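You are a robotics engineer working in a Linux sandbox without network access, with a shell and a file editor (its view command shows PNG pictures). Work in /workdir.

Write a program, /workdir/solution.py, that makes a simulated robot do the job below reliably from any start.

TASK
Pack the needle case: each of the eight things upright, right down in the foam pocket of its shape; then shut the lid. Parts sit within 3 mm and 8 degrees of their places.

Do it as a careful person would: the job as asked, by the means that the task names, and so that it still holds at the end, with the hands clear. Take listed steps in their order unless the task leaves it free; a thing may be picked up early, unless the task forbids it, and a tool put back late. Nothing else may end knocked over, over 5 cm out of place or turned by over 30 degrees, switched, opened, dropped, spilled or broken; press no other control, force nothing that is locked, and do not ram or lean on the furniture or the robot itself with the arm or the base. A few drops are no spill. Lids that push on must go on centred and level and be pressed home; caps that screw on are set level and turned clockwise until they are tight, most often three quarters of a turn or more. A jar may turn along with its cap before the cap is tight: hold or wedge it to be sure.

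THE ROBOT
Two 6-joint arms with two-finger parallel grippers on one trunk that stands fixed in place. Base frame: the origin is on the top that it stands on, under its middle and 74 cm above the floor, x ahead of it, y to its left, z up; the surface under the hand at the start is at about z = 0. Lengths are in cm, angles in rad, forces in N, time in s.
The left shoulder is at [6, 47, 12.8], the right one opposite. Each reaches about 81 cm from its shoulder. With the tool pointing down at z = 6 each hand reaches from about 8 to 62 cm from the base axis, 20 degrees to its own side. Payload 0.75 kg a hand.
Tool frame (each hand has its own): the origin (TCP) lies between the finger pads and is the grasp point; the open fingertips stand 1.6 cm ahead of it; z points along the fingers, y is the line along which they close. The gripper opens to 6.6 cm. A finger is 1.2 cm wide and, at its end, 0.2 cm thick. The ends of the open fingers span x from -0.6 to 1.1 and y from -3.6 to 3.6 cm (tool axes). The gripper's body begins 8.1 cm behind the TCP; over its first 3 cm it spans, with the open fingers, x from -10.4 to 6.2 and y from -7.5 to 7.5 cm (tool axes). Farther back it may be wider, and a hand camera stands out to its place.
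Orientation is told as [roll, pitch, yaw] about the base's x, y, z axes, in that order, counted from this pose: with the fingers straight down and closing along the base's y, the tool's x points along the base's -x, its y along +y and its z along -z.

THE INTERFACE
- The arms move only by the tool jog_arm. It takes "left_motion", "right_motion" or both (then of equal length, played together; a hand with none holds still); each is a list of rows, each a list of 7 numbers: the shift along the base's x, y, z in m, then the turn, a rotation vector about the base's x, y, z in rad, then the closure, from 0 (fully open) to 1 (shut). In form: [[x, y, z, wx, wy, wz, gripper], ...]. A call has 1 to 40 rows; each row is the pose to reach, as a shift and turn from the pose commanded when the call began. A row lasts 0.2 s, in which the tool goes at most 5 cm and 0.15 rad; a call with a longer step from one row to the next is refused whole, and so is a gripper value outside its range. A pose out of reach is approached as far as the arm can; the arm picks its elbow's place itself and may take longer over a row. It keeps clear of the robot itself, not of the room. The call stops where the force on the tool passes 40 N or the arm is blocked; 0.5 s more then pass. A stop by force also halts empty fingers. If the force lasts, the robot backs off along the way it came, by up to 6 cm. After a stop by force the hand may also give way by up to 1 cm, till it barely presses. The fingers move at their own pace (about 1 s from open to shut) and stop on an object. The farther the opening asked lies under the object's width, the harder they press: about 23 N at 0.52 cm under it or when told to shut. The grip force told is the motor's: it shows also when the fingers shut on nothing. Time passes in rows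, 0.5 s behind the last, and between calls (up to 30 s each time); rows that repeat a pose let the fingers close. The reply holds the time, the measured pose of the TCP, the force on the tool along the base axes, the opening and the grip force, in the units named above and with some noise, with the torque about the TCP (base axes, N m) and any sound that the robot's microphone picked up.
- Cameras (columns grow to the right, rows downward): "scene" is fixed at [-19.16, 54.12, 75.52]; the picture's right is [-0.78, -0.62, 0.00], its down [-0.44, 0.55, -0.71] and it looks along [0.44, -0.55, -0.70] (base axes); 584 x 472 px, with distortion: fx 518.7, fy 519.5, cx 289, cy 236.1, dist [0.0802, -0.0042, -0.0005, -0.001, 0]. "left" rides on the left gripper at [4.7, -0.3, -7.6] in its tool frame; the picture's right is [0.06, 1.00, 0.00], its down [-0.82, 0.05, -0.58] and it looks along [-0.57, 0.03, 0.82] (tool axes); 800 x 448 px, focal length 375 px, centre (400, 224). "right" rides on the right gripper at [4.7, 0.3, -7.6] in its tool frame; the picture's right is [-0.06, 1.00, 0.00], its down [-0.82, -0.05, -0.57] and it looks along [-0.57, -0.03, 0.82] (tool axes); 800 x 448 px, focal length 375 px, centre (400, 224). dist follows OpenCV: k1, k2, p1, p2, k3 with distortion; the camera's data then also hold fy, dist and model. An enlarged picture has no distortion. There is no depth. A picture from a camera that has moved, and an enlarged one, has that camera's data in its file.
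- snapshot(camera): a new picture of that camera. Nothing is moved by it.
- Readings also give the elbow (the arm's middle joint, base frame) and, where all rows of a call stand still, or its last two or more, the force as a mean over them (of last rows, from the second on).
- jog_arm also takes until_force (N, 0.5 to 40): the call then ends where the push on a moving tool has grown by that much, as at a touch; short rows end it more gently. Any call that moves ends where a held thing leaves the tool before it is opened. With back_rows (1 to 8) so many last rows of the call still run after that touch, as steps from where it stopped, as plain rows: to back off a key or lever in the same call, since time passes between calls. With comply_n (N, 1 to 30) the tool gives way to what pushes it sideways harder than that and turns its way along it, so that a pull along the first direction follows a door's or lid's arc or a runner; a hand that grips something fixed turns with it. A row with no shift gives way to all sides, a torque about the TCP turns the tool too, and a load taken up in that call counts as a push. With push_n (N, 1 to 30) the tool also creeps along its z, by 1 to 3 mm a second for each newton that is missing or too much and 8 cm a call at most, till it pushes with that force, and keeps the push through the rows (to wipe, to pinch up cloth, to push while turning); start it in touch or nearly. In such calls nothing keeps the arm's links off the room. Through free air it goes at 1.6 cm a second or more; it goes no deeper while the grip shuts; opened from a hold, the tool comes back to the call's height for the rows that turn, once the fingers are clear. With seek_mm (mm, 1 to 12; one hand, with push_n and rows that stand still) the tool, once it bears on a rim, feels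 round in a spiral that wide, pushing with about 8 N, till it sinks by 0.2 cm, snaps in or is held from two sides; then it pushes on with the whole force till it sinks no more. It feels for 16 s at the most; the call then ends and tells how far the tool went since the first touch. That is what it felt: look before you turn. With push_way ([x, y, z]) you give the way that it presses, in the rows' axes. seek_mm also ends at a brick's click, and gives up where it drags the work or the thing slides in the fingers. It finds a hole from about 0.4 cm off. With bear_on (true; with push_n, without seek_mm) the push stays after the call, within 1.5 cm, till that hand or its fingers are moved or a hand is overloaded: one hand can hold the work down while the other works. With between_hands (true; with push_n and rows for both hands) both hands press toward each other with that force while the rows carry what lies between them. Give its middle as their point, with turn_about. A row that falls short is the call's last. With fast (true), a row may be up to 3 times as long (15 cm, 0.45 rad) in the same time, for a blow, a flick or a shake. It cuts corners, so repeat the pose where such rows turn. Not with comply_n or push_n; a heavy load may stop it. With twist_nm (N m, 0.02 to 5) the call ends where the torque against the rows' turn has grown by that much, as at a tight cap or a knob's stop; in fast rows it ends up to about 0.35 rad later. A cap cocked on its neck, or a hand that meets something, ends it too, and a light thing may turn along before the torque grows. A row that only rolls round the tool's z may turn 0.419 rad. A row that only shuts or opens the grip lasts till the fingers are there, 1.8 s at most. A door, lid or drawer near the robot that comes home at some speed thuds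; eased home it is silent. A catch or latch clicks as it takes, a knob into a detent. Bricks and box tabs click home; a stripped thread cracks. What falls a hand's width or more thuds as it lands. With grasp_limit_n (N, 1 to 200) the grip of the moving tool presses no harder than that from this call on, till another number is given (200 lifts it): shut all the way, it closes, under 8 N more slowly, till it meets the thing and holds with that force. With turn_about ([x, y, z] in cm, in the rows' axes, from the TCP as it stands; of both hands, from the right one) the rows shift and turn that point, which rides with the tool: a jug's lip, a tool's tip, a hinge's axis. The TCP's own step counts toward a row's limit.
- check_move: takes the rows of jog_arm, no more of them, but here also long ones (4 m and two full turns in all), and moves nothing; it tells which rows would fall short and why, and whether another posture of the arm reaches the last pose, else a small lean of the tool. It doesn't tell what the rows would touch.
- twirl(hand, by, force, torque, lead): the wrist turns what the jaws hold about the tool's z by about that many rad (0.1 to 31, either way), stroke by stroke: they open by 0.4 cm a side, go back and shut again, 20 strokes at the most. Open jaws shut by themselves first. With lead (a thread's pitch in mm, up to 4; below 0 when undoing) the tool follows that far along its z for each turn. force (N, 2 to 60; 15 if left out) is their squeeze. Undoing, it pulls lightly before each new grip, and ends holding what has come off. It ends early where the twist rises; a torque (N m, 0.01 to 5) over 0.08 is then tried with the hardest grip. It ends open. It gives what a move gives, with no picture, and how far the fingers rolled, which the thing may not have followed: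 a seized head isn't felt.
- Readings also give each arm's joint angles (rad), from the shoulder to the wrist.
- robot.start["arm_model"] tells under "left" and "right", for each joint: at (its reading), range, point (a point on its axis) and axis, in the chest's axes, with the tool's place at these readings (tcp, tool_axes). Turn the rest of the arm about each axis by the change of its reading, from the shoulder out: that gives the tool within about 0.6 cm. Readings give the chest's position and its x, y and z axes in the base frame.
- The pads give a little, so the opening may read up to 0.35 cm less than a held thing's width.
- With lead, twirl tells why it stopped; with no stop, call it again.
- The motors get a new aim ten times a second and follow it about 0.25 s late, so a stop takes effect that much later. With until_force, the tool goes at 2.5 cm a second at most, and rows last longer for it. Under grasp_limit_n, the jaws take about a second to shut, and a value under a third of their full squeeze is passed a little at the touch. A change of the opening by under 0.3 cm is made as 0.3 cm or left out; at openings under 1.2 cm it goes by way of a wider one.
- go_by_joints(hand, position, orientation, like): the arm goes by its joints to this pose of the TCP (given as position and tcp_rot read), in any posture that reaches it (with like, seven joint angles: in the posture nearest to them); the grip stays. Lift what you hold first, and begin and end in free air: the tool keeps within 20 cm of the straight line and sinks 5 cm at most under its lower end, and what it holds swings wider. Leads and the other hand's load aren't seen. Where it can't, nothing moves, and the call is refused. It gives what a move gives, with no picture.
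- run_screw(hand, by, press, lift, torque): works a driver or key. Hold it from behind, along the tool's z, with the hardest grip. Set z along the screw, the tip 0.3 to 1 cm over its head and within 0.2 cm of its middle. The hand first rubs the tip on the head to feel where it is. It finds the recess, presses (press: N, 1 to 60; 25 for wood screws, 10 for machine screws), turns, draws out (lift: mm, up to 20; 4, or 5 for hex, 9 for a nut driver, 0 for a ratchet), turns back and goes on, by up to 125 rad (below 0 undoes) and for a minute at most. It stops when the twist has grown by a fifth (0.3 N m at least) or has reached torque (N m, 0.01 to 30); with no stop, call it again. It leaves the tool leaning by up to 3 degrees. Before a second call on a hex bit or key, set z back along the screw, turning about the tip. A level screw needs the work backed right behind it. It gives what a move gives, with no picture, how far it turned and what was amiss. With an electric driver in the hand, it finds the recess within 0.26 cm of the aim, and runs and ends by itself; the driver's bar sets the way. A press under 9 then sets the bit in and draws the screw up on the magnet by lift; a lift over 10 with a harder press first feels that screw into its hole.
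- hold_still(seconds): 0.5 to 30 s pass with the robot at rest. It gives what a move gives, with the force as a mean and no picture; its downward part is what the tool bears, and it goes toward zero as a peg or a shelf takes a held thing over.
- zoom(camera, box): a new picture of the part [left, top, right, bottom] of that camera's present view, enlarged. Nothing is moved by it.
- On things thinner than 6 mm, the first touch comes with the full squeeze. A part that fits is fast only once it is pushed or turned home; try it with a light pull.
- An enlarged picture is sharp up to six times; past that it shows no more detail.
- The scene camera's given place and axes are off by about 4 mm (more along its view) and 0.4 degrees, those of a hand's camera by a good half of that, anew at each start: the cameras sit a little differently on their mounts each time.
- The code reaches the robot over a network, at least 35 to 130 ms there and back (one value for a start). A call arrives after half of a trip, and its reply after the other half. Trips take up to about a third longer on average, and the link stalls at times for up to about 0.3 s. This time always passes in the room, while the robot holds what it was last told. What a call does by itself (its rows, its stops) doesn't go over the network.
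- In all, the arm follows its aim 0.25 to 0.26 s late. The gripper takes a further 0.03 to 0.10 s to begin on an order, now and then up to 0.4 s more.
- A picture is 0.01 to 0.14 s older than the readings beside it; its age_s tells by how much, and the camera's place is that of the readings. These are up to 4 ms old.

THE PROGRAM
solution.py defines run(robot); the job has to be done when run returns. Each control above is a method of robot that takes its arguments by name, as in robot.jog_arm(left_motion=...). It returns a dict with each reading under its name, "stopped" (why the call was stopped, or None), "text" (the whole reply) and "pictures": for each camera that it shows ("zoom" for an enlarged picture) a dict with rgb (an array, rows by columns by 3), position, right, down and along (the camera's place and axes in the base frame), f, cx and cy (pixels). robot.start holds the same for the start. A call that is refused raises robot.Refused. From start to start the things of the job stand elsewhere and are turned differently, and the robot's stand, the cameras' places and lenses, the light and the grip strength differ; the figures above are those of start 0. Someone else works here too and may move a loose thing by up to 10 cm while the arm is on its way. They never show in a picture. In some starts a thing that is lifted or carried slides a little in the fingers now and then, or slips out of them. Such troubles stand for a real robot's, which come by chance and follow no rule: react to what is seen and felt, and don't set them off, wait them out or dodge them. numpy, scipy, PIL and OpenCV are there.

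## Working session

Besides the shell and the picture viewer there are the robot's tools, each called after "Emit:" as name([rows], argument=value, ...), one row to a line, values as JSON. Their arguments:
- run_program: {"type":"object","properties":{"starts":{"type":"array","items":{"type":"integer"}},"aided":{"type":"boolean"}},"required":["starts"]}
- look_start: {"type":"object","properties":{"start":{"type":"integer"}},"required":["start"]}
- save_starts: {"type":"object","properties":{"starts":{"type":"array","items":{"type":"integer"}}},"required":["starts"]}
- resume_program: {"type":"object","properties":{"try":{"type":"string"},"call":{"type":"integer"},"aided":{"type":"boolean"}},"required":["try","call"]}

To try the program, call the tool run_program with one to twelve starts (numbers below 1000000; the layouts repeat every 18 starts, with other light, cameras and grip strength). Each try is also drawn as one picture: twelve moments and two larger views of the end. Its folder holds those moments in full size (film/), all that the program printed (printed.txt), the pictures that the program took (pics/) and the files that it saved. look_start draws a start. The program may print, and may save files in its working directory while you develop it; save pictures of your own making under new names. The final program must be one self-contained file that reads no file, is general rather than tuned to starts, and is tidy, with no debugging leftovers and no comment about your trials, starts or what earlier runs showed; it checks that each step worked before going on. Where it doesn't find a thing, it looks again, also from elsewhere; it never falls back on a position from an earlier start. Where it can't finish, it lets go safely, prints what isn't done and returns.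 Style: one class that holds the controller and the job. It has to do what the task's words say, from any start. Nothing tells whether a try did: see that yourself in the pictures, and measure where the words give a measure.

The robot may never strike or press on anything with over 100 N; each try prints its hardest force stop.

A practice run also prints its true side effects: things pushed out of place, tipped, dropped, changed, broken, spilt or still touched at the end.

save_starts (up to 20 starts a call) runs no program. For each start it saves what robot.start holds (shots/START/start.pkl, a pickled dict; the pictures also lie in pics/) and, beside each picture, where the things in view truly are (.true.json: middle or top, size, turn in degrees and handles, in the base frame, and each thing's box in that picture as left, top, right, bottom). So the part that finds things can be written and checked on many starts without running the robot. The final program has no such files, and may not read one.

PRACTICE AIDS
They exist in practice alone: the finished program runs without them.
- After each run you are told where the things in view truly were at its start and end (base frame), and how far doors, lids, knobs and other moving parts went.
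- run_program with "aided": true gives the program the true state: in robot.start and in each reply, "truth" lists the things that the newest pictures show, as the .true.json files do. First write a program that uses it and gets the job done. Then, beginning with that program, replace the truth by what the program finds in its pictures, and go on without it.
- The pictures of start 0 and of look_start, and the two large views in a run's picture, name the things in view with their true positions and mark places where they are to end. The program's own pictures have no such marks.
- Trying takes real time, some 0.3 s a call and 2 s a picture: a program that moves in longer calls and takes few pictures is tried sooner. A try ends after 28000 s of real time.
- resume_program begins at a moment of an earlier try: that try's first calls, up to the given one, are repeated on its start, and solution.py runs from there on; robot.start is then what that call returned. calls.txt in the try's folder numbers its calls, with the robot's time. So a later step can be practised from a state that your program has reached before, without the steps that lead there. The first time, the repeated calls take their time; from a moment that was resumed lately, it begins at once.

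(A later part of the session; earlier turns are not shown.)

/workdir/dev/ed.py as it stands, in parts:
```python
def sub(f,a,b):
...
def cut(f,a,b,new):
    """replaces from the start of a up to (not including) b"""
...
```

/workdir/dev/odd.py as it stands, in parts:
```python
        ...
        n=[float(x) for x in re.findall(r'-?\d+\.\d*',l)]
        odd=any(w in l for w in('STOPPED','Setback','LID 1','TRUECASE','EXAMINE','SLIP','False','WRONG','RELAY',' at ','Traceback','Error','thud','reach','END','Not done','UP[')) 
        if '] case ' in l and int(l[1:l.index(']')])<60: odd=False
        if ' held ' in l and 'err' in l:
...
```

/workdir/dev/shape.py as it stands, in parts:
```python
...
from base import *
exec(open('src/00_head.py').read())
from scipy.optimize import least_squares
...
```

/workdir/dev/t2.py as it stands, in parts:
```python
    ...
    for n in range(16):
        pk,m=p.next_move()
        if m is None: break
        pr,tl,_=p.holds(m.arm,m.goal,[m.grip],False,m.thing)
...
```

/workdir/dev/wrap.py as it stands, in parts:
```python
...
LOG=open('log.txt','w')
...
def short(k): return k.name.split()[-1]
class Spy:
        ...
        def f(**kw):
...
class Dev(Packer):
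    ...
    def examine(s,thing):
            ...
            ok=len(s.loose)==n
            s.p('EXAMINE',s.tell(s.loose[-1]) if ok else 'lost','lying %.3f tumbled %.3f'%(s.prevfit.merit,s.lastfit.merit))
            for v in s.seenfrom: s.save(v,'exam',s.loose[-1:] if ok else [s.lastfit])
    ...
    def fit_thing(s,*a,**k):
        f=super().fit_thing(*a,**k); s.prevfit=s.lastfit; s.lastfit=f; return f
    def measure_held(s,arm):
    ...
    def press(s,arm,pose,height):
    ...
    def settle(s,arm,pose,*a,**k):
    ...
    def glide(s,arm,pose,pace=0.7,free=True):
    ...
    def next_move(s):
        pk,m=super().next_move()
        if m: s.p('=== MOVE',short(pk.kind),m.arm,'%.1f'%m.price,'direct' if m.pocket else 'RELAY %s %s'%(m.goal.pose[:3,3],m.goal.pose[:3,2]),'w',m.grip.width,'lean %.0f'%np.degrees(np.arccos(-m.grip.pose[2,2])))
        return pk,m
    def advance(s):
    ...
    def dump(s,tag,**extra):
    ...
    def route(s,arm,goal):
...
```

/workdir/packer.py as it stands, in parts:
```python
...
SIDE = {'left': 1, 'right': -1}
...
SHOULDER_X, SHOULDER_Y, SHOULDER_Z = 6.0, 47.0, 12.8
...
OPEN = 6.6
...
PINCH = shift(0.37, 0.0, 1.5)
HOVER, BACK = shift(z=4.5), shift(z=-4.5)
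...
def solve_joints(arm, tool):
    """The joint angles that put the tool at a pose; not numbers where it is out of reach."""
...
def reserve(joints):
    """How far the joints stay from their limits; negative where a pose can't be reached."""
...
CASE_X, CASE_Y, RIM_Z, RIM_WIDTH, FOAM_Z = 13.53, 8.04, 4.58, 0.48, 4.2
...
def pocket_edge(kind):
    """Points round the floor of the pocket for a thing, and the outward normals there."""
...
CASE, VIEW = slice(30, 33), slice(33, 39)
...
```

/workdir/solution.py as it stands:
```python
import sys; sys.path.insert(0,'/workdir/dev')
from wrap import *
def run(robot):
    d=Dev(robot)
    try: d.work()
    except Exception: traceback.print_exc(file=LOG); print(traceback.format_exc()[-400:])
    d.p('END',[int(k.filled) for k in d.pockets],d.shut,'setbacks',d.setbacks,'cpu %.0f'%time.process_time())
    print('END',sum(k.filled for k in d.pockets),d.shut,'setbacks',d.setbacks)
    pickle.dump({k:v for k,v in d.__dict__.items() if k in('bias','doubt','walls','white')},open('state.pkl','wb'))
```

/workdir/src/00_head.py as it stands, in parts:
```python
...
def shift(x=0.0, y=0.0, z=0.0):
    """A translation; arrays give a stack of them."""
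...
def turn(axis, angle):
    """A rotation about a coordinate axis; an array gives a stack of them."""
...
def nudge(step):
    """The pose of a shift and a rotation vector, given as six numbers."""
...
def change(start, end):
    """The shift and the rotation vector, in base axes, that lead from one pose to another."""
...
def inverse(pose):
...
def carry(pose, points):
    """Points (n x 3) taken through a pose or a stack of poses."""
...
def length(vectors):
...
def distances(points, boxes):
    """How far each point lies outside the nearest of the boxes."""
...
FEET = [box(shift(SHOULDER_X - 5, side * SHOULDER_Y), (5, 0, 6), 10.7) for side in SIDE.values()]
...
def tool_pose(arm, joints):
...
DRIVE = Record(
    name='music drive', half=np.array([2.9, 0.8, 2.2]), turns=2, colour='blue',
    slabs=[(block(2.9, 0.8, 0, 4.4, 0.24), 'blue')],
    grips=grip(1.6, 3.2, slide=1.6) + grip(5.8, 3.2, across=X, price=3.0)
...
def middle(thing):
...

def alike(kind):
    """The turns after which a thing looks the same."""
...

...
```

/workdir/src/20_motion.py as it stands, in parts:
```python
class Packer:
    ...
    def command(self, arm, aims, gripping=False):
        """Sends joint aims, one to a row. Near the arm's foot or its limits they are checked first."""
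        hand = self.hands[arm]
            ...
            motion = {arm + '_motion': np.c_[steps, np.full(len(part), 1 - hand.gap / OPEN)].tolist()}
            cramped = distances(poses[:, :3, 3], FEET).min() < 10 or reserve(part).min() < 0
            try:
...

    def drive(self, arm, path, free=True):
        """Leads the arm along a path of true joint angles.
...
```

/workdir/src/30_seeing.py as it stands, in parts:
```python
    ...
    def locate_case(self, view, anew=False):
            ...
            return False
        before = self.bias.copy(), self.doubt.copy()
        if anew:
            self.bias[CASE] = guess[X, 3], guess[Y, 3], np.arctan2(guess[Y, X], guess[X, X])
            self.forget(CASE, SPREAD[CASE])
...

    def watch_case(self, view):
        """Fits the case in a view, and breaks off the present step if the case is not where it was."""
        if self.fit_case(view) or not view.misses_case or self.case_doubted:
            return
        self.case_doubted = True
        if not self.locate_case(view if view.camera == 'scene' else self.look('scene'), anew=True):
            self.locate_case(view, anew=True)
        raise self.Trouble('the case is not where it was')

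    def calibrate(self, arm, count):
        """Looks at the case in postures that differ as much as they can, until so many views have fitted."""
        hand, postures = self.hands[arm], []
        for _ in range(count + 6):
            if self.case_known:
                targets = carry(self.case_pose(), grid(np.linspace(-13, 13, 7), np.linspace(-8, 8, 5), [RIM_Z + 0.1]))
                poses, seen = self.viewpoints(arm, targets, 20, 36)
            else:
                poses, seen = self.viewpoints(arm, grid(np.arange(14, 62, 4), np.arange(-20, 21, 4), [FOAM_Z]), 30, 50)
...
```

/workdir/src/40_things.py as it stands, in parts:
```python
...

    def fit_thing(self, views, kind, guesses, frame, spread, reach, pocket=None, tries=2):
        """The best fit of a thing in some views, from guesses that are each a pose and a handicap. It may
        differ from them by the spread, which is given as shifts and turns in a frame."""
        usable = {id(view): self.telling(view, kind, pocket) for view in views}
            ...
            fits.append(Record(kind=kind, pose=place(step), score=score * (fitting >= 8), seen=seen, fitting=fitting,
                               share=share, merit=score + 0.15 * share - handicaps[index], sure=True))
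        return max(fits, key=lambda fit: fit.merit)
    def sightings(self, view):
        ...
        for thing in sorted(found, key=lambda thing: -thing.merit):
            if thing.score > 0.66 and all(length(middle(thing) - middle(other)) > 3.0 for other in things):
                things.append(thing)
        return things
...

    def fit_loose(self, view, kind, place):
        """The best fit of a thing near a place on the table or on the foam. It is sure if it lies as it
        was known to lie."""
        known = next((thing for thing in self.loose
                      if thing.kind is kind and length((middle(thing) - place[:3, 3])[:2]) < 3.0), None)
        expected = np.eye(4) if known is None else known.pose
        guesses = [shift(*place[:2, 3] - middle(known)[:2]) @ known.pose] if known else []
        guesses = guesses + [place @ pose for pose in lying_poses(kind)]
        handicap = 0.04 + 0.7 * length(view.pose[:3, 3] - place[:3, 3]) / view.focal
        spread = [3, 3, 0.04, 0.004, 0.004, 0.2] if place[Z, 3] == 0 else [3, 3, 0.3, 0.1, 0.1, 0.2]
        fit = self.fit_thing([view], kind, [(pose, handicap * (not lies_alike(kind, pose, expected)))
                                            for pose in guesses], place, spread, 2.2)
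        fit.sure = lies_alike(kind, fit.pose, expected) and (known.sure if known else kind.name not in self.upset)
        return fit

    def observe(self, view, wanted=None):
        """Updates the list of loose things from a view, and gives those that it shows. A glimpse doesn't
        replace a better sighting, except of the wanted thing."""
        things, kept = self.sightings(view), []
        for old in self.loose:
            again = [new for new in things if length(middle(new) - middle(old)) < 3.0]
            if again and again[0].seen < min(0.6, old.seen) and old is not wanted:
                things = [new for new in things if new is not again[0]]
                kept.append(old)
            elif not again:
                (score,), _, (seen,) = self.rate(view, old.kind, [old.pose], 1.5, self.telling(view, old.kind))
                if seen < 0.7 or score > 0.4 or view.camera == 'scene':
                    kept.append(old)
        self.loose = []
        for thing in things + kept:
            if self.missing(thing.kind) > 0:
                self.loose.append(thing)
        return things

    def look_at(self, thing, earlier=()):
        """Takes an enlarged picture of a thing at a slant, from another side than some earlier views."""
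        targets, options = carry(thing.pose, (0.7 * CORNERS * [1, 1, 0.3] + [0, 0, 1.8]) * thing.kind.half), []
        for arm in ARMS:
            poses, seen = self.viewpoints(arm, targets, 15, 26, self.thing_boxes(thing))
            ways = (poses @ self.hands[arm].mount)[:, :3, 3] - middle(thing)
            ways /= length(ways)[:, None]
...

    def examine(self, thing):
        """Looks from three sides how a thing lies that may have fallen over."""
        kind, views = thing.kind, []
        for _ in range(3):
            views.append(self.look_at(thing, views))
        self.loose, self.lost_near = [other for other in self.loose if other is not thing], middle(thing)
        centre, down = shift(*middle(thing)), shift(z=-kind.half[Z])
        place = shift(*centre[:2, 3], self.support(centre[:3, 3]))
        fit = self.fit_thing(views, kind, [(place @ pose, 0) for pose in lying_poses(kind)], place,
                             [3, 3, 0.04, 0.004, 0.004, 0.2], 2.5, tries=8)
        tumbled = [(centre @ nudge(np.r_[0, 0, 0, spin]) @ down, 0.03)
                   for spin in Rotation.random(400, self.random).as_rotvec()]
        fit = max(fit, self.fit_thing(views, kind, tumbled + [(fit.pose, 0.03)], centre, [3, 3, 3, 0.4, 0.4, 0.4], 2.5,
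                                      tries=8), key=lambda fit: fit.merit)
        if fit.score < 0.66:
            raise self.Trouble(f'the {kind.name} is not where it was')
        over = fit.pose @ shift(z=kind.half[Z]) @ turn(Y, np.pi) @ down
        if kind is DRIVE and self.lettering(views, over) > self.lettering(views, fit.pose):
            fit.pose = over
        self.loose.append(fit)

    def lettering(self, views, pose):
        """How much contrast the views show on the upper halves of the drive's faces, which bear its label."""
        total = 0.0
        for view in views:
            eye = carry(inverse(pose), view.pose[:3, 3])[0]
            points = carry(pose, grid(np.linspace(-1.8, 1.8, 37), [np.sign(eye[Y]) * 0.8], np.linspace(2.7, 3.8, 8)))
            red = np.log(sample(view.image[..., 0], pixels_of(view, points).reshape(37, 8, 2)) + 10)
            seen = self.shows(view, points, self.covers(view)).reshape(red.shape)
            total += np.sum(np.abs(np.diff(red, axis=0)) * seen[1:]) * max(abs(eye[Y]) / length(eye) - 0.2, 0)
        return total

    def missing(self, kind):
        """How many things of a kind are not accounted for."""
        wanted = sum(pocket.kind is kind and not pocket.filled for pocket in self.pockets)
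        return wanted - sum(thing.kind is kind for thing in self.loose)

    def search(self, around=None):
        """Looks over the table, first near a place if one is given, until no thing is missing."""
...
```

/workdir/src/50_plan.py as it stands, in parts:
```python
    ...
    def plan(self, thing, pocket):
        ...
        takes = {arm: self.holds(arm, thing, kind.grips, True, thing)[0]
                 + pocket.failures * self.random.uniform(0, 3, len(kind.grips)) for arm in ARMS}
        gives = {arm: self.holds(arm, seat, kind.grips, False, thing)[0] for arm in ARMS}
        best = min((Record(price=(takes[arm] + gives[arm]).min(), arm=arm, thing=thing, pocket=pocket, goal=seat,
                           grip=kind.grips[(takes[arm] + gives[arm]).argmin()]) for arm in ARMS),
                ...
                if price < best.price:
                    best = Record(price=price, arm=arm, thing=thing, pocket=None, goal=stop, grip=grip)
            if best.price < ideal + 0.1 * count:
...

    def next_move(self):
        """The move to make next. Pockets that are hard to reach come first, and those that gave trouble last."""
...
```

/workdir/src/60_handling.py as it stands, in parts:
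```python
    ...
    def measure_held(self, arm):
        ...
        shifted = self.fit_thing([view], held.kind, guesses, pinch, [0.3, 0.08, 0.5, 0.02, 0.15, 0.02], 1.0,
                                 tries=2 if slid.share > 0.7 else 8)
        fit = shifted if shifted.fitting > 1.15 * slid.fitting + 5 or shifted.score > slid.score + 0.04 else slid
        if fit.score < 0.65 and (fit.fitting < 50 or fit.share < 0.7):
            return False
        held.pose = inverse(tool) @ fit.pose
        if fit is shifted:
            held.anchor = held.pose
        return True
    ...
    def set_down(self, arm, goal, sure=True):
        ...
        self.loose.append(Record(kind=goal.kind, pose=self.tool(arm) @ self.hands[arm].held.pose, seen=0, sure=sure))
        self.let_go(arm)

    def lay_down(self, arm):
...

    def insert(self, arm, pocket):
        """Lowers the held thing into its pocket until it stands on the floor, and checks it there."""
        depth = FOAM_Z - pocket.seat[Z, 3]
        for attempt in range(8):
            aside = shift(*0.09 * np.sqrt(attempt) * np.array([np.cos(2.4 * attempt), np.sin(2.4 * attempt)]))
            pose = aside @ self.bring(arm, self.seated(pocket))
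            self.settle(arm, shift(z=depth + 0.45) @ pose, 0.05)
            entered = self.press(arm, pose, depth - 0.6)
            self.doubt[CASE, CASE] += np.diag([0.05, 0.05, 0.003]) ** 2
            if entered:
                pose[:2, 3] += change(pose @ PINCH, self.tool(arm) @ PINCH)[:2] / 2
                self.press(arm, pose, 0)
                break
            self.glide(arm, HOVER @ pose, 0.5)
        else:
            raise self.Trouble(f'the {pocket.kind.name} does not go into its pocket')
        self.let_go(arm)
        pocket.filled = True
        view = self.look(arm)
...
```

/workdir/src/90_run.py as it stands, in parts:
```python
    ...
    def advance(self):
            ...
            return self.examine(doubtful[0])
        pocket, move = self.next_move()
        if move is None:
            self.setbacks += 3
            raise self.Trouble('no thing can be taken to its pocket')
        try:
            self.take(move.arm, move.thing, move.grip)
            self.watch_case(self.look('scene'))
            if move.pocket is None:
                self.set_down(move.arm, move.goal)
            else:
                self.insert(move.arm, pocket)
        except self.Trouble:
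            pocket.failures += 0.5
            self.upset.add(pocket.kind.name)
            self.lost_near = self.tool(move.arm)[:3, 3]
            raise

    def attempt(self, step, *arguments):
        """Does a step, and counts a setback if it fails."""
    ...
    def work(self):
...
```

```bash
cd /workdir && python3 - <<'E'
import sys; sys.path.insert(0,'dev')
from ed import *
sub('00_head.py','''def alike(kind):''','''def same_place(first, second):
    """Whether two sightings take up the same room."""
    return (length(middle(first) - middle(second)) < 3.0
            or min(distances(middle(a), [thing_box(b)]) for a, b in ((first, second), (second, first))) < 1.0)


def alike(kind):''')
sub('40_things.py','''            if thing.score > 0.66 and all(length(middle(thing) - middle(other)) > 3.0 for other in things):
                things.append(thing)''','''            clear = thing.score > 0.78 and thing.seen > 0.75 if thing.surplus else thing.score > 0.66
            if clear and not any(same_place(thing, other) for other in things):
                things.append(thing)''')
cut('40_things.py','    def fit_loose(self','    def look_at(self','''    def fit_loose(self, view, kind, place):
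        """The best fit of a thing near a place on the table or on the foam. It is sure if it lies as it
        was known to lie, and surplus if all of its kind are thought to be elsewhere."""
        known = next((thing for thing in self.loose
                      if thing.kind is kind and length((middle(thing) - place[:3, 3])[:2]) < 3.0), None)
        expected = np.eye(4) if known is None else known.pose
        guesses = [shift(*place[:2, 3] - middle(known)[:2]) @ known.pose] if known else []
        if not (known and known.sure and place[Z, 3]):
            guesses += [place @ pose for pose in lying_poses(kind)]
        handicap = 0.04 + 0.7 * length(view.pose[:3, 3] - place[:3, 3]) / view.focal
        spread = [3, 3, 0.04, 0.004, 0.004, 0.2] if place[Z, 3] == 0 else [0.5, 0.5, 0.1, 0.03, 0.03, 0.1]
        fit = self.fit_thing([view], kind, [(pose, handicap * (not lies_alike(kind, pose, expected)))
                                            for pose in guesses], place, spread, 2.2)
        fit.sure = lies_alike(kind, fit.pose, expected) and (known.sure if known else kind.name not in self.upset)
        fit.surplus = not known and self.missing(kind) <= 0
        fit.merit -= 0.12 * fit.surplus
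        return fit

    def observe(self, view, wanted=None):
        """Updates the list of loose things from a view, and gives those that it shows. A glimpse doesn't
        replace a better sighting, except of the wanted thing."""
        things, kept = self.sightings(view), []
        for old in self.loose:
            again = [new for new in things if same_place(new, old)]
            if again and again[0].seen < min(0.6, old.seen) and old is not wanted:
                things = [new for new in things if new is not again[0]]
                kept.append(old)
            elif not again:
                (score,), _, (seen,) = self.rate(view, old.kind, [old.pose], 1.5, self.telling(view, old.kind))
                strayed = any(new.surplus and new.kind is old.kind and length(middle(new) - middle(old)) < 13
                              for new in things)
                if score > 0.4 or not (strayed or (seen > 0.7 and view.camera != 'scene')):
                    kept.append(old)
        self.loose = []
        for thing in [new for new in things if not new.surplus] + kept + [new for new in things if new.surplus]:
            if self.missing(thing.kind) > 0:
                self.loose.append(thing)
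        return [new for new in things if any(new is thing for thing in self.loose)]

''')
# examine: also from the supposed pose, and without sinking into the foam
cut('40_things.py','    def examine(self','    def lettering(self','''    def examine(self, thing):
        """Looks from three sides how a thing lies that may have fallen over: as supposed, on one of its
        sides, or leaning on something."""
        kind, views = thing.kind, []
        for _ in range(3):
            views.append(self.look_at(thing, views))
        self.loose, self.lost_near = [other for other in self.loose if other is not thing], middle(thing)
        centre, down = shift(*middle(thing)), shift(z=-kind.half[Z])
        place = shift(*centre[:2, 3], self.support(centre[:3, 3]))
        fits = [self.fit_thing(views, kind, [(place @ pose, 0) for pose in lying_poses(kind)], place,
                               [3, 3, 0.04, 0.004, 0.004, 0.2], 2.5, tries=8)]
        supposed = [thing.pose, fits[0].pose] + [
            shift(z=rise) @ self.seated(pocket).pose for pocket in self.pockets for rise in (0, 0.7)
            if pocket.kind is kind and not pocket.filled and same_place(self.seated(pocket), thing)]
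        spins = np.pad(Rotation.random(400, self.random).as_rotvec(), ((0, 0), (3, 0)))
        for poses, handicap in ((supposed, 0.025), (centre @ nudge(spins) @ down, 0.04)):
            for _ in range(2):
                fits.append(self.fit_thing(views, kind, [(pose, handicap) for pose in poses], centre,
                                           [3, 3, 3, 0.4, 0.4, 0.4], 2.5, tries=8))
                poses = [fits[-1].pose]
        fit = max(fits, key=lambda fit: fit.merit - 0.15 * self.sinking(fit))
        if fit.score < 0.66:
            raise self.Trouble(f'the {kind.name} is not where it was')
        over = fit.pose @ shift(z=kind.half[Z]) @ turn(Y, np.pi) @ down
        if kind is DRIVE and self.lettering(views, over) > self.lettering(views, fit.pose):
            fit.pose = over
        self.loose.append(fit)

    def sinking(self, thing):
        """By how much more than can be measured a thing would reach into the table or the foam."""
        points = carry(thing.pose, np.vstack([points for points, _ in thing.kind.slabs]))
        depths = self.support(points) - points[:, Z]
        for pocket in self.pockets:
            local = carry(inverse(self.seated(pocket).pose), points)
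            depths = np.minimum(depths, np.maximum(-pocket_margin(pocket.kind, local), -local[:, Z]))
        return max(depths.max() - 0.25, 0)

''')
sub('40_things.py','def fit_thing(self, views, kind, guesses, frame, spread, reach, pocket=None, tries=2):','def fit_thing(self, views, kind, guesses, frame, spread, reach, pocket=None, tries=2, edges=0.15):')
sub('40_things.py','''        differ from them by the spread, which is given as shifts and turns in a frame."""''','''        differ from them by the spread, which is given as shifts and turns in a frame. Its merit is its
        colour score, and the share of its edges that fit, weighed by `edges`."""''')
sub('40_things.py','merit=score + 0.15 * share','merit=score + edges * share')
sub('60_handling.py','''                                 tries=2 if slid.share > 0.7 else 8)
        fit = shifted if shifted.fitting > 1.15 * slid.fitting + 5 or shifted.score > slid.score + 0.04 else slid
''','''                                 tries=3 if slid.share > 0.7 else 8, edges=0.6)
        slipped = (shifted.fitting > 1.15 * slid.fitting + 5
                   or (shifted.score > slid.score + 0.04 and shifted.fitting > slid.fitting))
        fit = shifted if slipped else slid
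''')
sub('60_handling.py','''        if fit is shifted:
''','''        if slipped:
''')
# case watch
cut('30_seeing.py','    def watch_case(self','    def calibrate(self','''    def watch_case(self, view):
        """Fits the case in a view, and breaks off the present step if the case is not where it was.
        The scene camera often sees little of it, so it has to find the case elsewhere to say so."""
        if self.fit_case(view) or not view.misses_case or self.case_doubted:
            return
        before = self.bias, self.doubt
        found = self.locate_case(view if view.camera == 'scene' else self.look('scene'), anew=True)
        step = change(self.case_pose(before[0]), self.case_pose())
        if not found or length(step * [1, 1, 1, 0, 0, 15]) < 2.5:
            self.bias, self.doubt = before
            if view.camera == 'scene':
                return
            self.locate_case(view, anew=True)
        self.case_doubted = True
        raise self.Trouble('the case is not where it was')

''')
sub('30_seeing.py','''        before = self.bias.copy(), self.doubt.copy()
        if anew:
''','''        before = self.bias, self.doubt
        if anew:
            self.bias, self.doubt = self.bias.copy(), self.doubt.copy()
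''')
# moves that fall short
cut('20_motion.py','            cramped = ','    def drive(self','''            try:
                if (not gripping and distances(poses[:, :3, 3], FEET).min() < 10
                        and "robot's body" in self.robot.check_move(**motion)['text']):
                    raise self.Trouble(f'the {arm} arm would meet its own foot')
                self.reading = self.robot.jog_arm(**motion)
            except self.robot.Refused as refusal:
                raise self.Trouble(f'a move of the {arm} arm was refused: {refusal}') from refusal
            hand.aim, stop = part[-1], self.reading['stopped']
            if stop or 'out of reach' in self.reading['text']:
                hand.aim = self.read_joints(arm) + hand.sag
                if not stop and length(change(tool_pose(arm, hand.aim), poses[-1]) * [1, 1, 1, 12, 12, 12]) > 2.5:
                    stop = 'out of reach'
            if stop and not gripping:
                self.setbacks += 3 * ('blocked' in stop or 'force' in stop)
                raise self.Trouble(f"the {arm} arm did not finish its move ({stop.split(';')[0]})")

''')
sub('20_motion.py',"Near the arm's foot or its limits they are checked first.","Near the arm's foot they are checked first.")
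E
sed -n '/def press(self/,/def free_hand/p' src/60_handling.py | head -5
```

```text
    def press(self, arm, pose, height):
        """Lowers the held thing to a height over the tool pose that seats it. If it catches, it is pressed
        lightly and rocked in small circles. Tells whether it got there."""
        self.glide(arm, shift(z=height - 0.3) @ pose, 0.25, free=False)
        for radius in (0.2, 0.35, None):
```

```bash
cd /workdir && python3 - <<'E'
import sys; sys.path.insert(0,'dev')
from ed import *
cut('60_handling.py','    def insert(self','        self.let_go(arm)\n        pocket.filled','''    def insert(self, arm, pocket):
        """Lowers the held thing into its pocket until it stands on the floor, and checks it there. If it
        catches, it is lifted, measured again and tried a little to the side."""
        depth, entries = FOAM_Z - pocket.seat[Z, 3], 0
        for attempt in range(8):
            aside = turn(Z, 2.4 * attempt)[:3, X] * 0.09 * np.sqrt(attempt)
            pose = shift(*aside) @ self.bring(arm, self.seated(pocket))
            self.settle(arm, shift(z=depth + 0.45) @ pose, 0.05)
            self.doubt[CASE, CASE] += np.diag([0.05, 0.05, 0.003]) ** 2
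            if self.press(arm, pose, depth - 0.6):
                entries += 1
                pose[:2, 3] += change(pose @ PINCH, self.tool(arm) @ PINCH)[:2] / 2
                if self.press(arm, pose, 0) or entries == 3:
                    break
            self.glide(arm, HOVER @ pose, 0.5)
        else:
            raise self.Trouble(f'the {pocket.kind.name} does not go into its pocket')
''')
cut('50_plan.py','    def next_move(self',None,'''    def is_open(self, pocket, thing):
        """Whether no loose thing but this one lies in or across a pocket."""
        edge = pocket_edge(pocket.kind)[0]
        mouth = carry(self.seated(pocket).pose, np.vstack([edge, edge / 2]) + [0, 0, FOAM_Z + 0.5 - pocket.seat[Z, 3]])
        return distances(mouth, [thing_box(other) for other in self.loose if other is not thing]).min() > 0

    def next_move(self):
        """The move to make next. Things that lie about in the case come first, then the pockets that are
        hard to reach. Pockets that gave trouble more than once come later."""
        def rank(pocket, thing):
            place = self.seated(pocket).pose[:2, 3]
            reach = min(length(place - [SHOULDER_X, side * SHOULDER_Y]) for side in SIDE.values())
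            if self.support(middle(thing)):
                return pocket.failures // 2 - 2, 0.0
            return pocket.failures // 2, -reach

        pairs = [(pocket, thing) for pocket in self.pockets for thing in self.loose
                 if thing.kind is pocket.kind and not pocket.filled and self.is_open(pocket, thing)]
        for turn_rank in sorted({rank(*pair) for pair in pairs}):
            move = min((self.plan(thing, pocket) for pocket, thing in pairs if rank(pocket, thing) == turn_rank),
                       key=lambda move: move.price)
            if np.isfinite(move.price):
                return move
        self.setbacks += 3
        raise self.Trouble('no thing can be taken to its pocket')
''')
sub('50_plan.py','thing=thing, pocket=pocket, goal=seat,','thing=thing, pocket=pocket, goal=seat, direct=True,')
sub('50_plan.py','thing=thing, pocket=None, goal=stop, grip=grip','thing=thing, pocket=pocket, goal=stop, direct=False, grip=grip')
sub('50_plan.py','pocket.failures * self.random.uniform(0, 3,','pocket.failures * self.random.uniform(0, 1.5,')
cut('90_run.py','        pocket, move = self.next_move()','    def attempt(self','''        move = self.next_move()
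        try:
            self.take(move.arm, move.thing, move.grip)
            self.watch_case(self.look('scene'))
            if move.direct:
                self.insert(move.arm, move.pocket)
            else:
                self.set_down(move.arm, move.goal)
        except self.Trouble:
            move.pocket.failures += 1
            self.upset.add(move.thing.kind.name)
            self.lost_near = self.tool(move.arm)[:3, 3]
            raise

''')
p='/workdir/dev/wrap.py'; s=open(p).read()
s=s.replace("pk,m=super().next_move()","m=super().next_move(); pk=m.pocket").replace("'direct' if m.pocket","'direct' if m.direct").replace("return pk,m","return m")
s=s.replace("'lying %.3f tumbled %.3f'%(s.prevfit.merit,s.lastfit.merit)","*['%.3f-%.2f'%(f.merit,s.sinking(f)) for f in s.fits[-5:]]")
s=s.replace("s.lastfit=f; return f","s.lastfit=f; s.fits=getattr(s,'fits',[])[-5:]+[f]; return f")
open(p,'w').write(s)
p='/workdir/dev/t2.py'; s=open(p).read()
s=s.replace("""        pk,m=p.next_move()
        if m is None: break""","""        try: m=p.next_move(); pk=m.pocket
        except p.Trouble: break""").replace("if m.pocket","if m.direct")
open(p,'w').write(s)
E
bash dev/build.sh; python3 dev/t2.py 14 10; cat dev/t1.py | head -40
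```

```text
14  dri:l17/5RELAY dri:r10/45* bot:r7/50 box:r5/30 cen:r7/35 box:l15/45RELAY box:r4/20 cen:l6/20 wei:r3/20 bru:r3/5  [] 0.8s
10  bru:r6/30 box:l6/35 cen:l4/5 wei:r2/5 box:r11/10RELAY box:l4/10 cen:r10/40 dri:l7/20* bot:l1/0  [] 0.6s
import sys; sys.path.insert(0,'/workdir')
from packer import *
import pickle,json,time
np.set_printoptions(precision=2,suppress=True,linewidth=200)
def truth(i): return json.load(open(f'/workdir/shots/{i}/pics/000_scene.true.json'))['things']
def casepose(T):
    c=[t for t in T if t['name']=='needle case'][0]; return shift(*c['centre'][:2])@turn(Z,np.radians(c['yaw']))@shift(0,1.4)
def mk(i): return Packer(Record(start=pickle.load(open(f'/workdir/shots/{i}/start.pkl','rb'))))
if __name__=='__main__':
  for i in range(18):
    p=mk(i); T=truth(i); t0=time.time()
    v=p.view_of('scene',p.robot.start['pictures']['scene']); p.find_walls(v)
    ok=p.locate_case(v,anew=True); C=casepose(T)
    s='%d walls %.1f %.1f case %s %s %s'%(i,-p.walls[0].into[0,3]-500,-p.walls[1].into[1,3]+500,ok,'',change(C,p.case_pose())[[0,1,5]] if ok else '')
    if not ok: p.case_known=True; p.bias[CASE]=C[0,3],C[1,3],np.arctan2(C[1,0],C[0,0])
    t1=time.time(); p.observe(v)
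    for th in p.loose:
        m=middle(th); c=[t for t in T if t['name']==th.kind.name]; e=min([length(m[:2]-t['centre'][:2]) for t in c]+[99])
        s+=' %s:%.1f/%.2f%s'%(th.kind.name.split()[-1][:3],e,th.score,'' if th.pose[2,2]>.9 else '!LYING')
    print(s,'%.1f %.1f'%(t1-t0,time.time()-t1))
```

```bash
cd /workdir && cat > dev/drop.py <<'E'
import sys; sys.path.insert(0,'/workdir/dev')
from wrap import *
class Drop(Dev):
    """practice only: lets things fall on purpose, to try the recovery"""
    share=0.6; kinds=('tilt','tilt','carry','case')
    def __init__(s,robot):
        super().__init__(robot); s.rng=np.random.default_rng(int(abs(robot.start['pictures']['scene']['f'])*100)); s.done={}; s.how=None
    def fall(s,arm):
        k=s.hands[arm].held.kind; s.p('DROP',short(k),s.how,s.tool(arm)[:3,3]); s.how=None
        s.set_gap(arm,OPEN); s.robot.hold_still(seconds=1); s.set_gap(arm,0); raise s.Trouble('dropped')
    def take(s,arm,thing,grip):
        super().take(arm,thing,grip); n=s.done[thing.kind.name]=s.done.get(thing.kind.name,0)+1
        s.how=s.rng.choice(s.kinds) if n==1 and s.rng.random()<s.share else None
        if s.how=='tilt':
            for _ in range(30):
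                T=shift(z=.8)@s.tool(arm)@PINCH@turn(s.rng.integers(2),s.rng.choice([-1,1])*s.rng.uniform(.7,1.1))@inverse(PINCH); J=solve_joints(arm,T)
                if reserve(J)>.05 and s.clearances(arm,J,OPEN,s.obstacles()).min()>.5:
                    s.travel(arm,T); break
            s.fall(arm)
    def travel(s,arm,pose):
        if s.how=='carry' and s.hands[arm].held:
            way=np.vstack([s.joints(arm),s.route(arm,solve_joints(arm,pose))]); u=s.rng.uniform(.3,.9)*(len(way)-1); i=int(u)
            s.park('left' if arm=='right' else 'right')
            for j in list(way[1:i+1])+[way[i]+(way[i+1]-way[i])*(u-i)]: s.swing(arm,j)
            s.fall(arm)
        super().travel(arm,pose)
    def measure_held(s,arm):
        if s.how=='case':
            s.glide(arm,shift(*s.rng.normal(size=2)*.7)@s.tool(arm)); s.fall(arm)
        return super().measure_held(arm)
def run(robot):
    d=Drop(robot)
    try: d.work()
    except Exception: traceback.print_exc(file=LOG); print(traceback.format_exc()[-400:])
    d.p('END',[int(k.filled) for k in d.pockets],d.shut,'setbacks',d.setbacks,'cpu %.0f'%time.process_time())
    print('END',sum(k.filled for k in d.pockets),d.shut,'setbacks',d.setbacks)
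    pickle.dump({k:v for k,v in d.__dict__.items() if k in('bias','doubt','walls','white')},open('state.pkl','wb'))
E
sed -i "s/'STOPPED','Setback'/'STOPPED','DROP','Setback'/" dev/odd.py
python3 - <<'E'
p='/workdir/dev/odd.py'; s=open(p).read()
s=s.replace("        if '] case ' in l","        if 'Setback: dropped' in l or ' at fall' in l or 'every row' in l or ' at command' in l or 'case scene' in l: odd=False\n        if '] case ' in l")
open(p,'w').write(s)
E
cp dev/drop.py solution.py
```

```text
(no output)
```

Emit:
run_program(starts=[13,12,3,6], aided=true)

```text
start 13: the program ran to its end; ended at 1226 s after 550 calls; force stops 0; side effects: none; picture: runs/018_start13/film.png
truly, at the start (base frame, cm): needle case middle [26.2, -3.0, 2.3], turned -166.0 degrees; record weight middle [16.1, -23.1, 2.0], turned -68.0 degrees; record centre middle [28.5, 17.2, 1.3], turned -33.0 degrees; record centre middle [19.2, -46.0, 1.3], turned -173.0 degrees; stylus cleaner bottle middle [44.5, 29.9, 2.8], turned -99.0 degrees; stylus box middle [26.5, 29.2, 1.7], turned 125.0 degrees; stylus box middle [45.7, -9.1, 1.7], turned -73.0 degrees; music drive middle [15.8, 14.1, 2.2], turned -141.0 degrees; needle case lid middle [29.9, -17.7, 11.6], turned to 110.0 degrees (shut 0.0, open 110.0)
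truly, at the end (base frame, cm): needle case middle [26.2, -3.0, 2.3], turned -166.0 degrees; record centre middle [23.4, -8.7, 4.5], turned -128.0 degrees; stylus cleaner bottle middle [18.0, -10.5, 4.0], turned -152.0 degrees; stylus box middle [25.3, -1.2, 4.3], turned 104.0 degrees; stylus box middle [20.5, -2.2, 4.3], turned -77.0 degrees; music drive middle [15.8, -3.7, 4.0], turned -166.0 degrees; needle case lid middle [26.5, -4.2, 7.3], turned to -0.0 degrees (shut 0.0, open 110.0)
truly, parts that move: needle case lid turns from 0 (shut) to 110 (open) degrees: 110 at the start, -0 to 110 on the way, -0 at the end
END 8 True setbacks 8

start 12: the program ran to its end; ended at 2149 s after 731 calls; force stops 0; side effects: none; picture: runs/018_start12/film.png
truly, at the start (base frame, cm): needle case middle [24.3, 0.2, 2.3], turned 1.0 degrees; record weight middle [20.6, -29.6, 2.0], turned -54.0 degrees; record centre middle [44.3, 3.9, 1.3], turned 145.0 degrees; record centre middle [34.0, -26.6, 1.3], turned -153.0 degrees; stylus cleaner bottle middle [52.5, 10.3, 2.8], turned -71.0 degrees; record brush middle [15.4, -16.3, 1.7], turned 166.0 degrees; stylus box middle [17.7, 23.2, 1.7], turned -151.0 degrees; stylus box middle [34.9, -32.9, 1.7], turned 108.0 degrees; music drive middle [28.0, 26.5, 2.2], turned 172.0 degrees; needle case lid middle [24.0, 15.4, 11.6], turned to 110.0 degrees (shut 0.0, open 110.0)
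truly, at the end (base frame, cm): needle case middle [24.3, 0.2, 2.3], turned 1.0 degrees; record weight middle [15.2, 5.0, 4.8], turned -113.0 degrees; record centre middle [28.4, 5.2, 4.5], turned -153.0 degrees; record centre middle [22.2, 5.0, 4.5], turned -68.0 degrees; stylus cleaner bottle middle [34.0, 5.6, 4.0], turned -99.0 degrees; record brush middle [16.9, -2.1, 4.3], turned -179.0 degrees; stylus box middle [24.7, -1.9, 4.3], turned 2.0 degrees; stylus box middle [29.7, -1.7, 4.3], turned 91.0 degrees; music drive middle [34.7, -1.4, 4.0], turned 2.0 degrees; needle case lid middle [24.0, 15.4, 11.6], turned to 110.0 degrees (shut 0.0, open 110.0)
truly, parts that move: needle case lid turns from 0 (shut) to 110 (open) degrees: 110 at the start, 110 to 110 on the way, 110 at the end
END 7 False setbacks 29

start 3: the program ran to its end; ended at 1345 s after 595 calls; force stops 0; side effects: none; picture: runs/018_start3/film.png
truly, at the start (base frame, cm): needle case middle [36.2, 4.5, 2.3], turned 119.0 degrees; record weight middle [38.3, -27.3, 2.0], turned 141.0 degrees; record centre middle [11.5, 1.2, 1.3], turned 60.0 degrees; record centre middle [17.1, -14.9, 1.3], turned 142.0 degrees; stylus cleaner bottle middle [26.5, 37.1, 2.8], turned -115.0 degrees; record brush middle [28.6, -24.4, 1.7], turned 53.0 degrees; stylus box middle [47.8, 28.6, 1.7], turned 67.0 degrees; stylus box middle [47.3, -16.9, 1.7], turned 85.0 degrees; music drive middle [12.9, 10.1, 2.2], turned -142.0 degrees; needle case lid middle [22.9, -2.8, 11.6], turned to 110.0 degrees (shut 0.0, open 110.0)
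truly, at the end (base frame, cm): needle case middle [36.2, 4.5, 2.3], turned 119.0 degrees; record weight middle [36.1, -5.8, 4.8], turned 130.0 degrees; record centre middle [32.8, 0.5, 4.5], turned -154.0 degrees; record centre middle [29.9, 5.9, 4.5], turned 12.0 degrees; stylus cleaner bottle middle [26.9, 10.5, 4.0], turned -109.0 degrees; record brush middle [41.8, -0.9, 4.3], turned 119.0 degrees; stylus box middle [37.9, 5.8, 4.3], turned -151.0 degrees; stylus box middle [35.4, 10.3, 4.3], turned 119.0 degrees; music drive middle [32.7, 14.3, 4.0], turned 119.0 degrees; needle case lid middle [35.0, 3.9, 7.3], turned to -0.0 degrees (shut 0.0, open 110.0)
truly, parts that move: needle case lid turns from 0 (shut) to 110 (open) degrees: 110 at the start, -0 to 110 on the way, -0 at the end
END 8 True setbacks 5

start 6: the program ran to its end; ended at 1466 s after 647 calls; force stops 0; side effects: none; picture: runs/018_start6/film.png
truly, at the start (base frame, cm): needle case middle [29.1, 0.6, 2.3], turned -159.0 degrees; record weight middle [5.8, -10.9, 2.0], turned -23.0 degrees; record centre middle [12.6, 25.2, 1.3], turned -88.0 degrees; record centre middle [20.7, -28.3, 1.3], turned -116.0 degrees; stylus cleaner bottle middle [28.3, 29.1, 2.8], turned -156.0 degrees; record brush middle [42.7, -24.1, 1.7], turned 132.0 degrees; stylus box middle [21.8, 25.8, 1.7], turned 131.0 degrees; stylus box middle [41.7, -37.6, 1.7], turned -120.0 degrees; music drive middle [34.8, 18.6, 2.2], turned -129.0 degrees; needle case lid middle [34.6, -13.6, 11.6], turned to 110.0 degrees (shut 0.0, open 110.0)
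truly, at the end (base frame, cm): needle case middle [29.1, 0.6, 2.3], turned -159.0 degrees; record centre middle [26.9, -5.6, 4.5], turned 85.0 degrees; record centre middle [32.7, -3.3, 4.5], turned -116.0 degrees; stylus cleaner bottle middle [21.8, -7.8, 4.0], turned 30.0 degrees; record brush middle [35.1, 5.4, 4.3], turned 21.0 degrees; stylus box middle [28.0, 2.3, 4.3], turned 111.0 degrees; stylus box middle [23.3, 0.5, 4.3], turned -158.0 degrees; music drive middle [18.9, -1.4, 4.0], turned 21.0 degrees; needle case lid middle [29.5, -0.6, 7.3], turned to -0.0 degrees (shut 0.0, open 110.0)
truly, parts that move: needle case lid turns from 0 (shut) to 110 (open) degrees: 110 at the start, -0 to 110 on the way, -0 at the end
END 8 True setbacks 7
```

```bash
cd /workdir && python3 dev/odd.py 018 | grep -v " at \|SLIP" | cut -c1-150 | head -130
```

```text
# 018_start3
   [62] === MOVE brush right 4.2 direct w 2.2 lean 10
   [76] DROP brush case [40.24 -0.35 10.33]
   [83] obs right brush(42.7,-1.1 0.82/1.0? err1.9 WRONG82)
   [96] EXAMINE brush(42.0,0.3 0.89/1.0 UP[1. 0.2 0.1] err0.6) 0.941-0.00 0.963-0.00 0.963-0.00 0.949-0.00 0.948-0.00
   [96] === MOVE brush right 24.5 RELAY [ 40.59 -42.71 4.2 ] [0.34 0.94 0. ] w 3.4 lean 90
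   [100] obs right brush(42.1,0.4 0.85/0.4 UP[1. 0.3 0.1] err0.4)
   [119] === MOVE brush right 7.9 direct w 2.2 lean 40
   [123] obs right brush(41.3,-41.4 0.93/0.8 UP[0.3 0.9 0. ] err0.7)
   [149] === MOVE centre right 4.2 direct w 3.8 lean 0
   [169] DROP centre tilt [ 16.6 -16.66 7.59]
   [179] obs right centre(16.9,-16.8 0.89/1.0? UP[ 0.2 -1. 0. ] err0.5)
   [192] EXAMINE centre(16.9,-16.8 0.91/1.0 UP[ 0.2 -1. 0. ] err0.6) 0.993-0.00 0.971-0.00 0.969-0.00 0.957-0.00 0.956-0.00
   [225] === MOVE box left 3.0 direct w 3.2 lean 5
   [240] DROP box tilt [48.65 28.83 8.25]
   [259] EXAMINE box(44.9,27.6 0.92/1.0 err0.5) 1.038-0.00 1.013-0.00 1.013-0.00 0.999-0.00 0.998-0.00
   [286] === MOVE weight right 1.7 direct w 2.4 lean 0
   [300] DROP weight tilt [ 38.15 -29.27 8.38]
   [309] obs right weight(38.0,-27.5 0.85/1.0? err0.6) centre(16.9,-17.0 0.88/1.0 UP[ 0. -1. -0.] err0.6)
   [322] EXAMINE weight(37.9,-27.4 0.93/1.0 err0.7) 1.051-0.00 1.032-0.00 1.031-0.00 1.015-0.00 1.016-0.00
   [322] === MOVE weight right 2.4 direct w 2.4 lean 5
   [325] obs right centre(16.9,-16.9 0.89/1.0 UP[ 0.1 -1. -0. ] err0.6)
   [348] === MOVE centre right 12.7 direct w 3.8 lean 30
   [353] obs right centre(16.7,-16.7 0.94/1.0 UP[ 0.2 -1. -0. ] err0.6)
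   [407] === MOVE drive left 6.5 direct w 1.6 lean 15
   [440] === MOVE bottle left 1.4 direct w 1.6 lean 0
   [454] DROP bottle case [27.11 10.49 11.66]
   [473] obs left bottle(24.7,10.7 0.70/1.0? UP[-1. 0.2 0. ] err0.8)
   [484] EXAMINE bottle(25.1,10.6 0.87/1.0 UP[-1. 0.2 0.1] err0.4) 0.884-0.00 0.968-0.00 0.969-0.00 0.954-0.00 0.952-0.00
   [484] === MOVE bottle left 20.4 RELAY [50.12 34.54 1.2 ] [-0.44 -0.9 0. ] w 2.4 lean 80
   [488] obs left bottle(25.2,10.6 0.93/1.0 UP[-1. 0.2 0.1] err0.4)
   [508] === MOVE bottle left 8.0 direct w 1.6 lean 45
   [511] obs left bottle(49.4,31.8 0.90/1.0 UP[-0.5 -0.9 -0. ] err0.4)
   [569] CHECK box False 0.59 [0.03 0.03 0.13 0.18 0.45] true [ 0.06 -0.01 0. ] 0
   [590] LID 1.6
   [595] END [1, 1, 1, 1, 1, 1, 1, 1] True setbacks 5 cpu 91
# 018_start6
   [63] === MOVE weight left 2.4 direct w 2.4 lean 10
   [81] DROP weight carry [31.69 -2.08 13.5 ]
   [98] EXAMINE weight(31.6,-1.9 0.89/0.5 err0.3) 1.024-0.00 0.996-0.00 0.994-0.00 0.977-0.00 0.981-0.00
   [123] === MOVE centre left 3.9 direct w 3.8 lean 10
   [136] DROP centre case [32.42 -2.64 10.06]
   [143] obs left centre(33.3,-5.7 0.88/1.0? err0.8 WRONG180)
   [157] EXAMINE centre(33.6,-5.2 0.86/1.0 err0.6 WRONG180) 0.924-0.00 0.935-0.00 0.931-0.00 0.914-0.17 0.905-0.13
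   [157] === MOVE centre right 5.5 direct w 3.8 lean 20
   [160] obs right centre(33.7,-5.2 0.91/0.8 err0.5 WRONG180)
   [181] press 0.0 False 3 [0.01 0.04 0.38]
   [194] press 0.0 False 3 [ 0.04 -0. 0.35]
   [208] press 0.0 False 3 [0.01 0.14 0.36]
   [212] CHECK centre False 0.92 [ 0.02 0.09 0.44 -0.52 -0.04] true [-0.09 -0.05 0. ] 180
   [219] CHECK centre False 0.92 [ 0.02 0.1 0.42 -0.3 -0.55] true [-0.09 -0.05 0. ] 180
   Setback: the record centre does not sit right in its pocket.
   [231] EXAMINE centre(26.6,-5.4 0.94/1.0 UP[ 0. -0. -1.] err0.4) 0.829-0.00 1.040-0.00 1.045-0.00 1.037-0.00 1.027-0.00
   [231] === MOVE centre left 26.6 RELAY [49.89 32.53 1.9 ] [0.07 1. 0. ] w 3.8 lean 135
   [235] obs left centre(26.6,-5.4 0.88/0.4 UP[ 0. -0. -1.] err0.4)
   [250] held centre 0.92/90/0.74 0.92/104/0.86 d [-0.13 -0.03 0.06 -0.07] err [-0.33 0.11 -0.19] tilt 90.1 vs 90
   [291] === MOVE brush right 4.2 direct w 2.2 lean 15
   [307] DROP brush tilt [ 43.4 -25.56 8. ]
   [324] EXAMINE brush(38.4,-23.4 0.88/1.0 err0.4) 0.940-0.00 0.958-0.05 0.958-0.05 0.889-0.34 0.939-0.09
   [324] === MOVE brush right 4.9 direct w 2.2 lean 15
   [351] press 1.0 False 3 [0.18 0.22 1.4 ]
   [363] === MOVE box right 2.9 direct w 3.2 lean 5
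   [379] DROP box case [27.17 2.28 10.39]
   [386] obs right centre(50.2,33.8 0.85/0.5 UP[ 0.1 1. -0. ] err0.6) box(27.3,2.6 0.76/1.0? err1.2 WRONG55)
   [395] EXAMINE box(27.5,2.3 0.73/1.0 UP[0.8 0.3 0.5] err0.4) 0.638-0.00 0.646-0.00 0.671-0.03 0.793-0.00 0.793-0.00
   [395] === MOVE box left 7.2 direct w 3.2 lean 25
   [400] obs left box(27.5,2.5 0.93/1.0 UP[0.8 0.3 0.6] err0.4)
   [450] === MOVE drive left 3.0 direct w 1.6 lean 5
   [464] DROP drive carry [20.13 -0.81 12.41]
   [471] obs left drive(18.0,-1.6 0.92/1.0? UP[ 0.9 0.4 -0. ] err0.5)
   [483] EXAMINE drive(18.1,-1.6 0.91/1.0 UP[-0.9 -0.4 -0. ] err0.4) 1.001-0.00 0.992-0.00 0.992-0.00 0.975-0.00 0.977-0.00
   [483] === MOVE drive right 13.9 direct w 5.8 lean 50
   [488] obs right drive(18.1,-1.6 0.92/1.0 UP[-0.9 -0.4 -0. ] err0.4)
   [509] === MOVE centre left 10.1 direct w 3.8 lean 45
   [515] obs left centre(50.2,33.7 0.92/1.0 UP[ 0.1 1. -0. ] err0.5)
   [539] === MOVE bottle left 1.6 direct w 1.6 lean 10
   [551] DROP bottle tilt [26.78 29.27 11.02]
   [558] obs left bottle(25.8,29.2 0.87/1.0? UP[-1. -0.1 -0. ] err0.5)
   [571] EXAMINE bottle(25.6,29.2 0.89/1.0 UP[-1. -0.1 -0. ] err0.7) 0.981-0.00 0.962-0.00 0.957-0.00 0.948-0.00 0.944-0.00
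   [571] === MOVE bottle left 8.5 direct w 1.6 lean 55
   [576] obs left bottle(25.8,29.2 0.92/1.0 UP[-1. -0.1 -0. ] err0.5)
   [647] END [1, 1, 1, 1, 1, 1, 1, 1] True setbacks 7 cpu 97
# 018_start12
   [42] === MOVE drive left 3.3 direct w 1.6 lean 5
   [57] DROP drive case [33.68 -0.3 10.53]
   [77] EXAMINE drive(33.9,-0.1 0.90/1.0 err0.3) 1.000-0.00 0.976-0.00 0.975-0.00 0.958-0.00 0.960-0.00
   [106] === MOVE box right 2.9 direct w 3.2 lean 5
   [119] DROP box tilt [ 33.94 -32.84 8.74]
   [144] EXAMINE box(35.3,-30.8 0.91/1.0 err0.2) 1.040-0.00 1.017-0.00 1.017-0.00 1.002-0.00 1.002-0.00
   [170] === MOVE bottle left 1.5 direct w 1.6 lean 10
   [191] DROP bottle case [33.85 5.28 12.19]
   [199] obs left bottle(34.2,6.3 0.78/1.0? UP[-0.9 -0.5 0. ] err1.5)
   [216] EXAMINE bottle(35.5,7.2 0.91/1.0 UP[0.9 0.5 0. ] err0.4) 1.036-0.00 1.010-0.00 1.012-0.00 0.998-0.00 0.998-0.00
   [216] === MOVE bottle left 12.6 direct w 1.6 lean 50
   [222] obs left bottle(35.5,7.1 0.90/1.0 UP[ 0.9 0.5 -0. ] err0.3)
   [280] === MOVE centre right 3.9 direct w 3.8 lean 10
   [294] DROP centre case [30.62 6.33 10.66]
   [315] EXAMINE centre(31.0,4.6 0.86/0.9 err0.3) 0.991-0.00 0.967-0.00 0.966-0.00 0.910-0.58 0.899-0.55
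   [403] === MOVE weight right 2.0 direct w 2.4 lean 0
   [416] DROP weight case [15.51 4.66 10.26]
   Setback: no thing can be taken to its pocket.
   Setback: no thing can be taken to its pocket.
   Setback: no thing can be taken to its pocket.
   Setback: no thing can be taken to its pocket.
   Setback: no thing can be taken to its pocket.
   Setback: no thing can be taken to its pocket.
   Not done: the record weight is not packed; the lid is not shut.
   [731] END [0, 1, 1, 1, 1, 1, 1, 1] False setbacks 29 cpu 123
# 018_start13
   [45] === MOVE brush right 4.0 direct w 2.2 lean 5
   [61] DROP brush carry [ 29.01 -28.82 24.8 ]
   [62] TEXT ['heard: thud']
   [79] EXAMINE brush(28.4,-28.4 0.91/1.0 err0.4) 1.035-0.00 1.012-0.00 1.010-0.00 0.995-0.00 0.997-0.00
   [79] === MOVE brush right 4.8 direct w 2.2 lean 5
   [96] held brush 0.77/83/0.78 0.77/89/0.84 d [ 0. -0.07 -0.01 0.01] err [ 0.18 0. -0.1 ] tilt 0.3 vs 0
   [107] === MOVE weight right 7.3 direct w 2.4 lean 35
   Setback: the right arm finds no clear way.
   [143] EXAMINE weight(15.5,-27.1 0.94/1.0 err0.1) 1.050-0.00 1.027-0.00 1.027-0.00 1.012-0.00 1.012-0.00
   [177] === MOVE box left 2.8 direct w 3.2 lean 5
   [190] DROP box tilt [28.06 30.16 8.25]
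   [199] obs left box(28.1,30.1 0.93/1.0? UP[-0. 0. -1.] err0.8 WRONG90)
   [211] EXAMINE box(28.0,30.4 0.92/1.0 UP[ 0.8 0.5 -0. ] err0.7) 1.062-0.00 1.030-0.00 1.030-0.00 1.015-0.00 1.015-0.00
   [211] === MOVE box left 10.4 direct w 3.2 lean 50
   [215] obs left box(28.0,30.4 0.70/1.0 UP[ 0.8 0.5 -0. ] err0.7)
   [239] === MOVE box right 18.7 direct w 3.2 lean 60
   Setback: the right hand has no room for the stylus box.
   [247] === MOVE box right 15.1 direct w 3.2 lean 50
   Setback: the right hand has no room for the stylus box.
   [252] === MOVE centre left 4.0 direct w 3.8 lean 15
   [266] DROP centre tilt [27.89 16.5 8.04]
```

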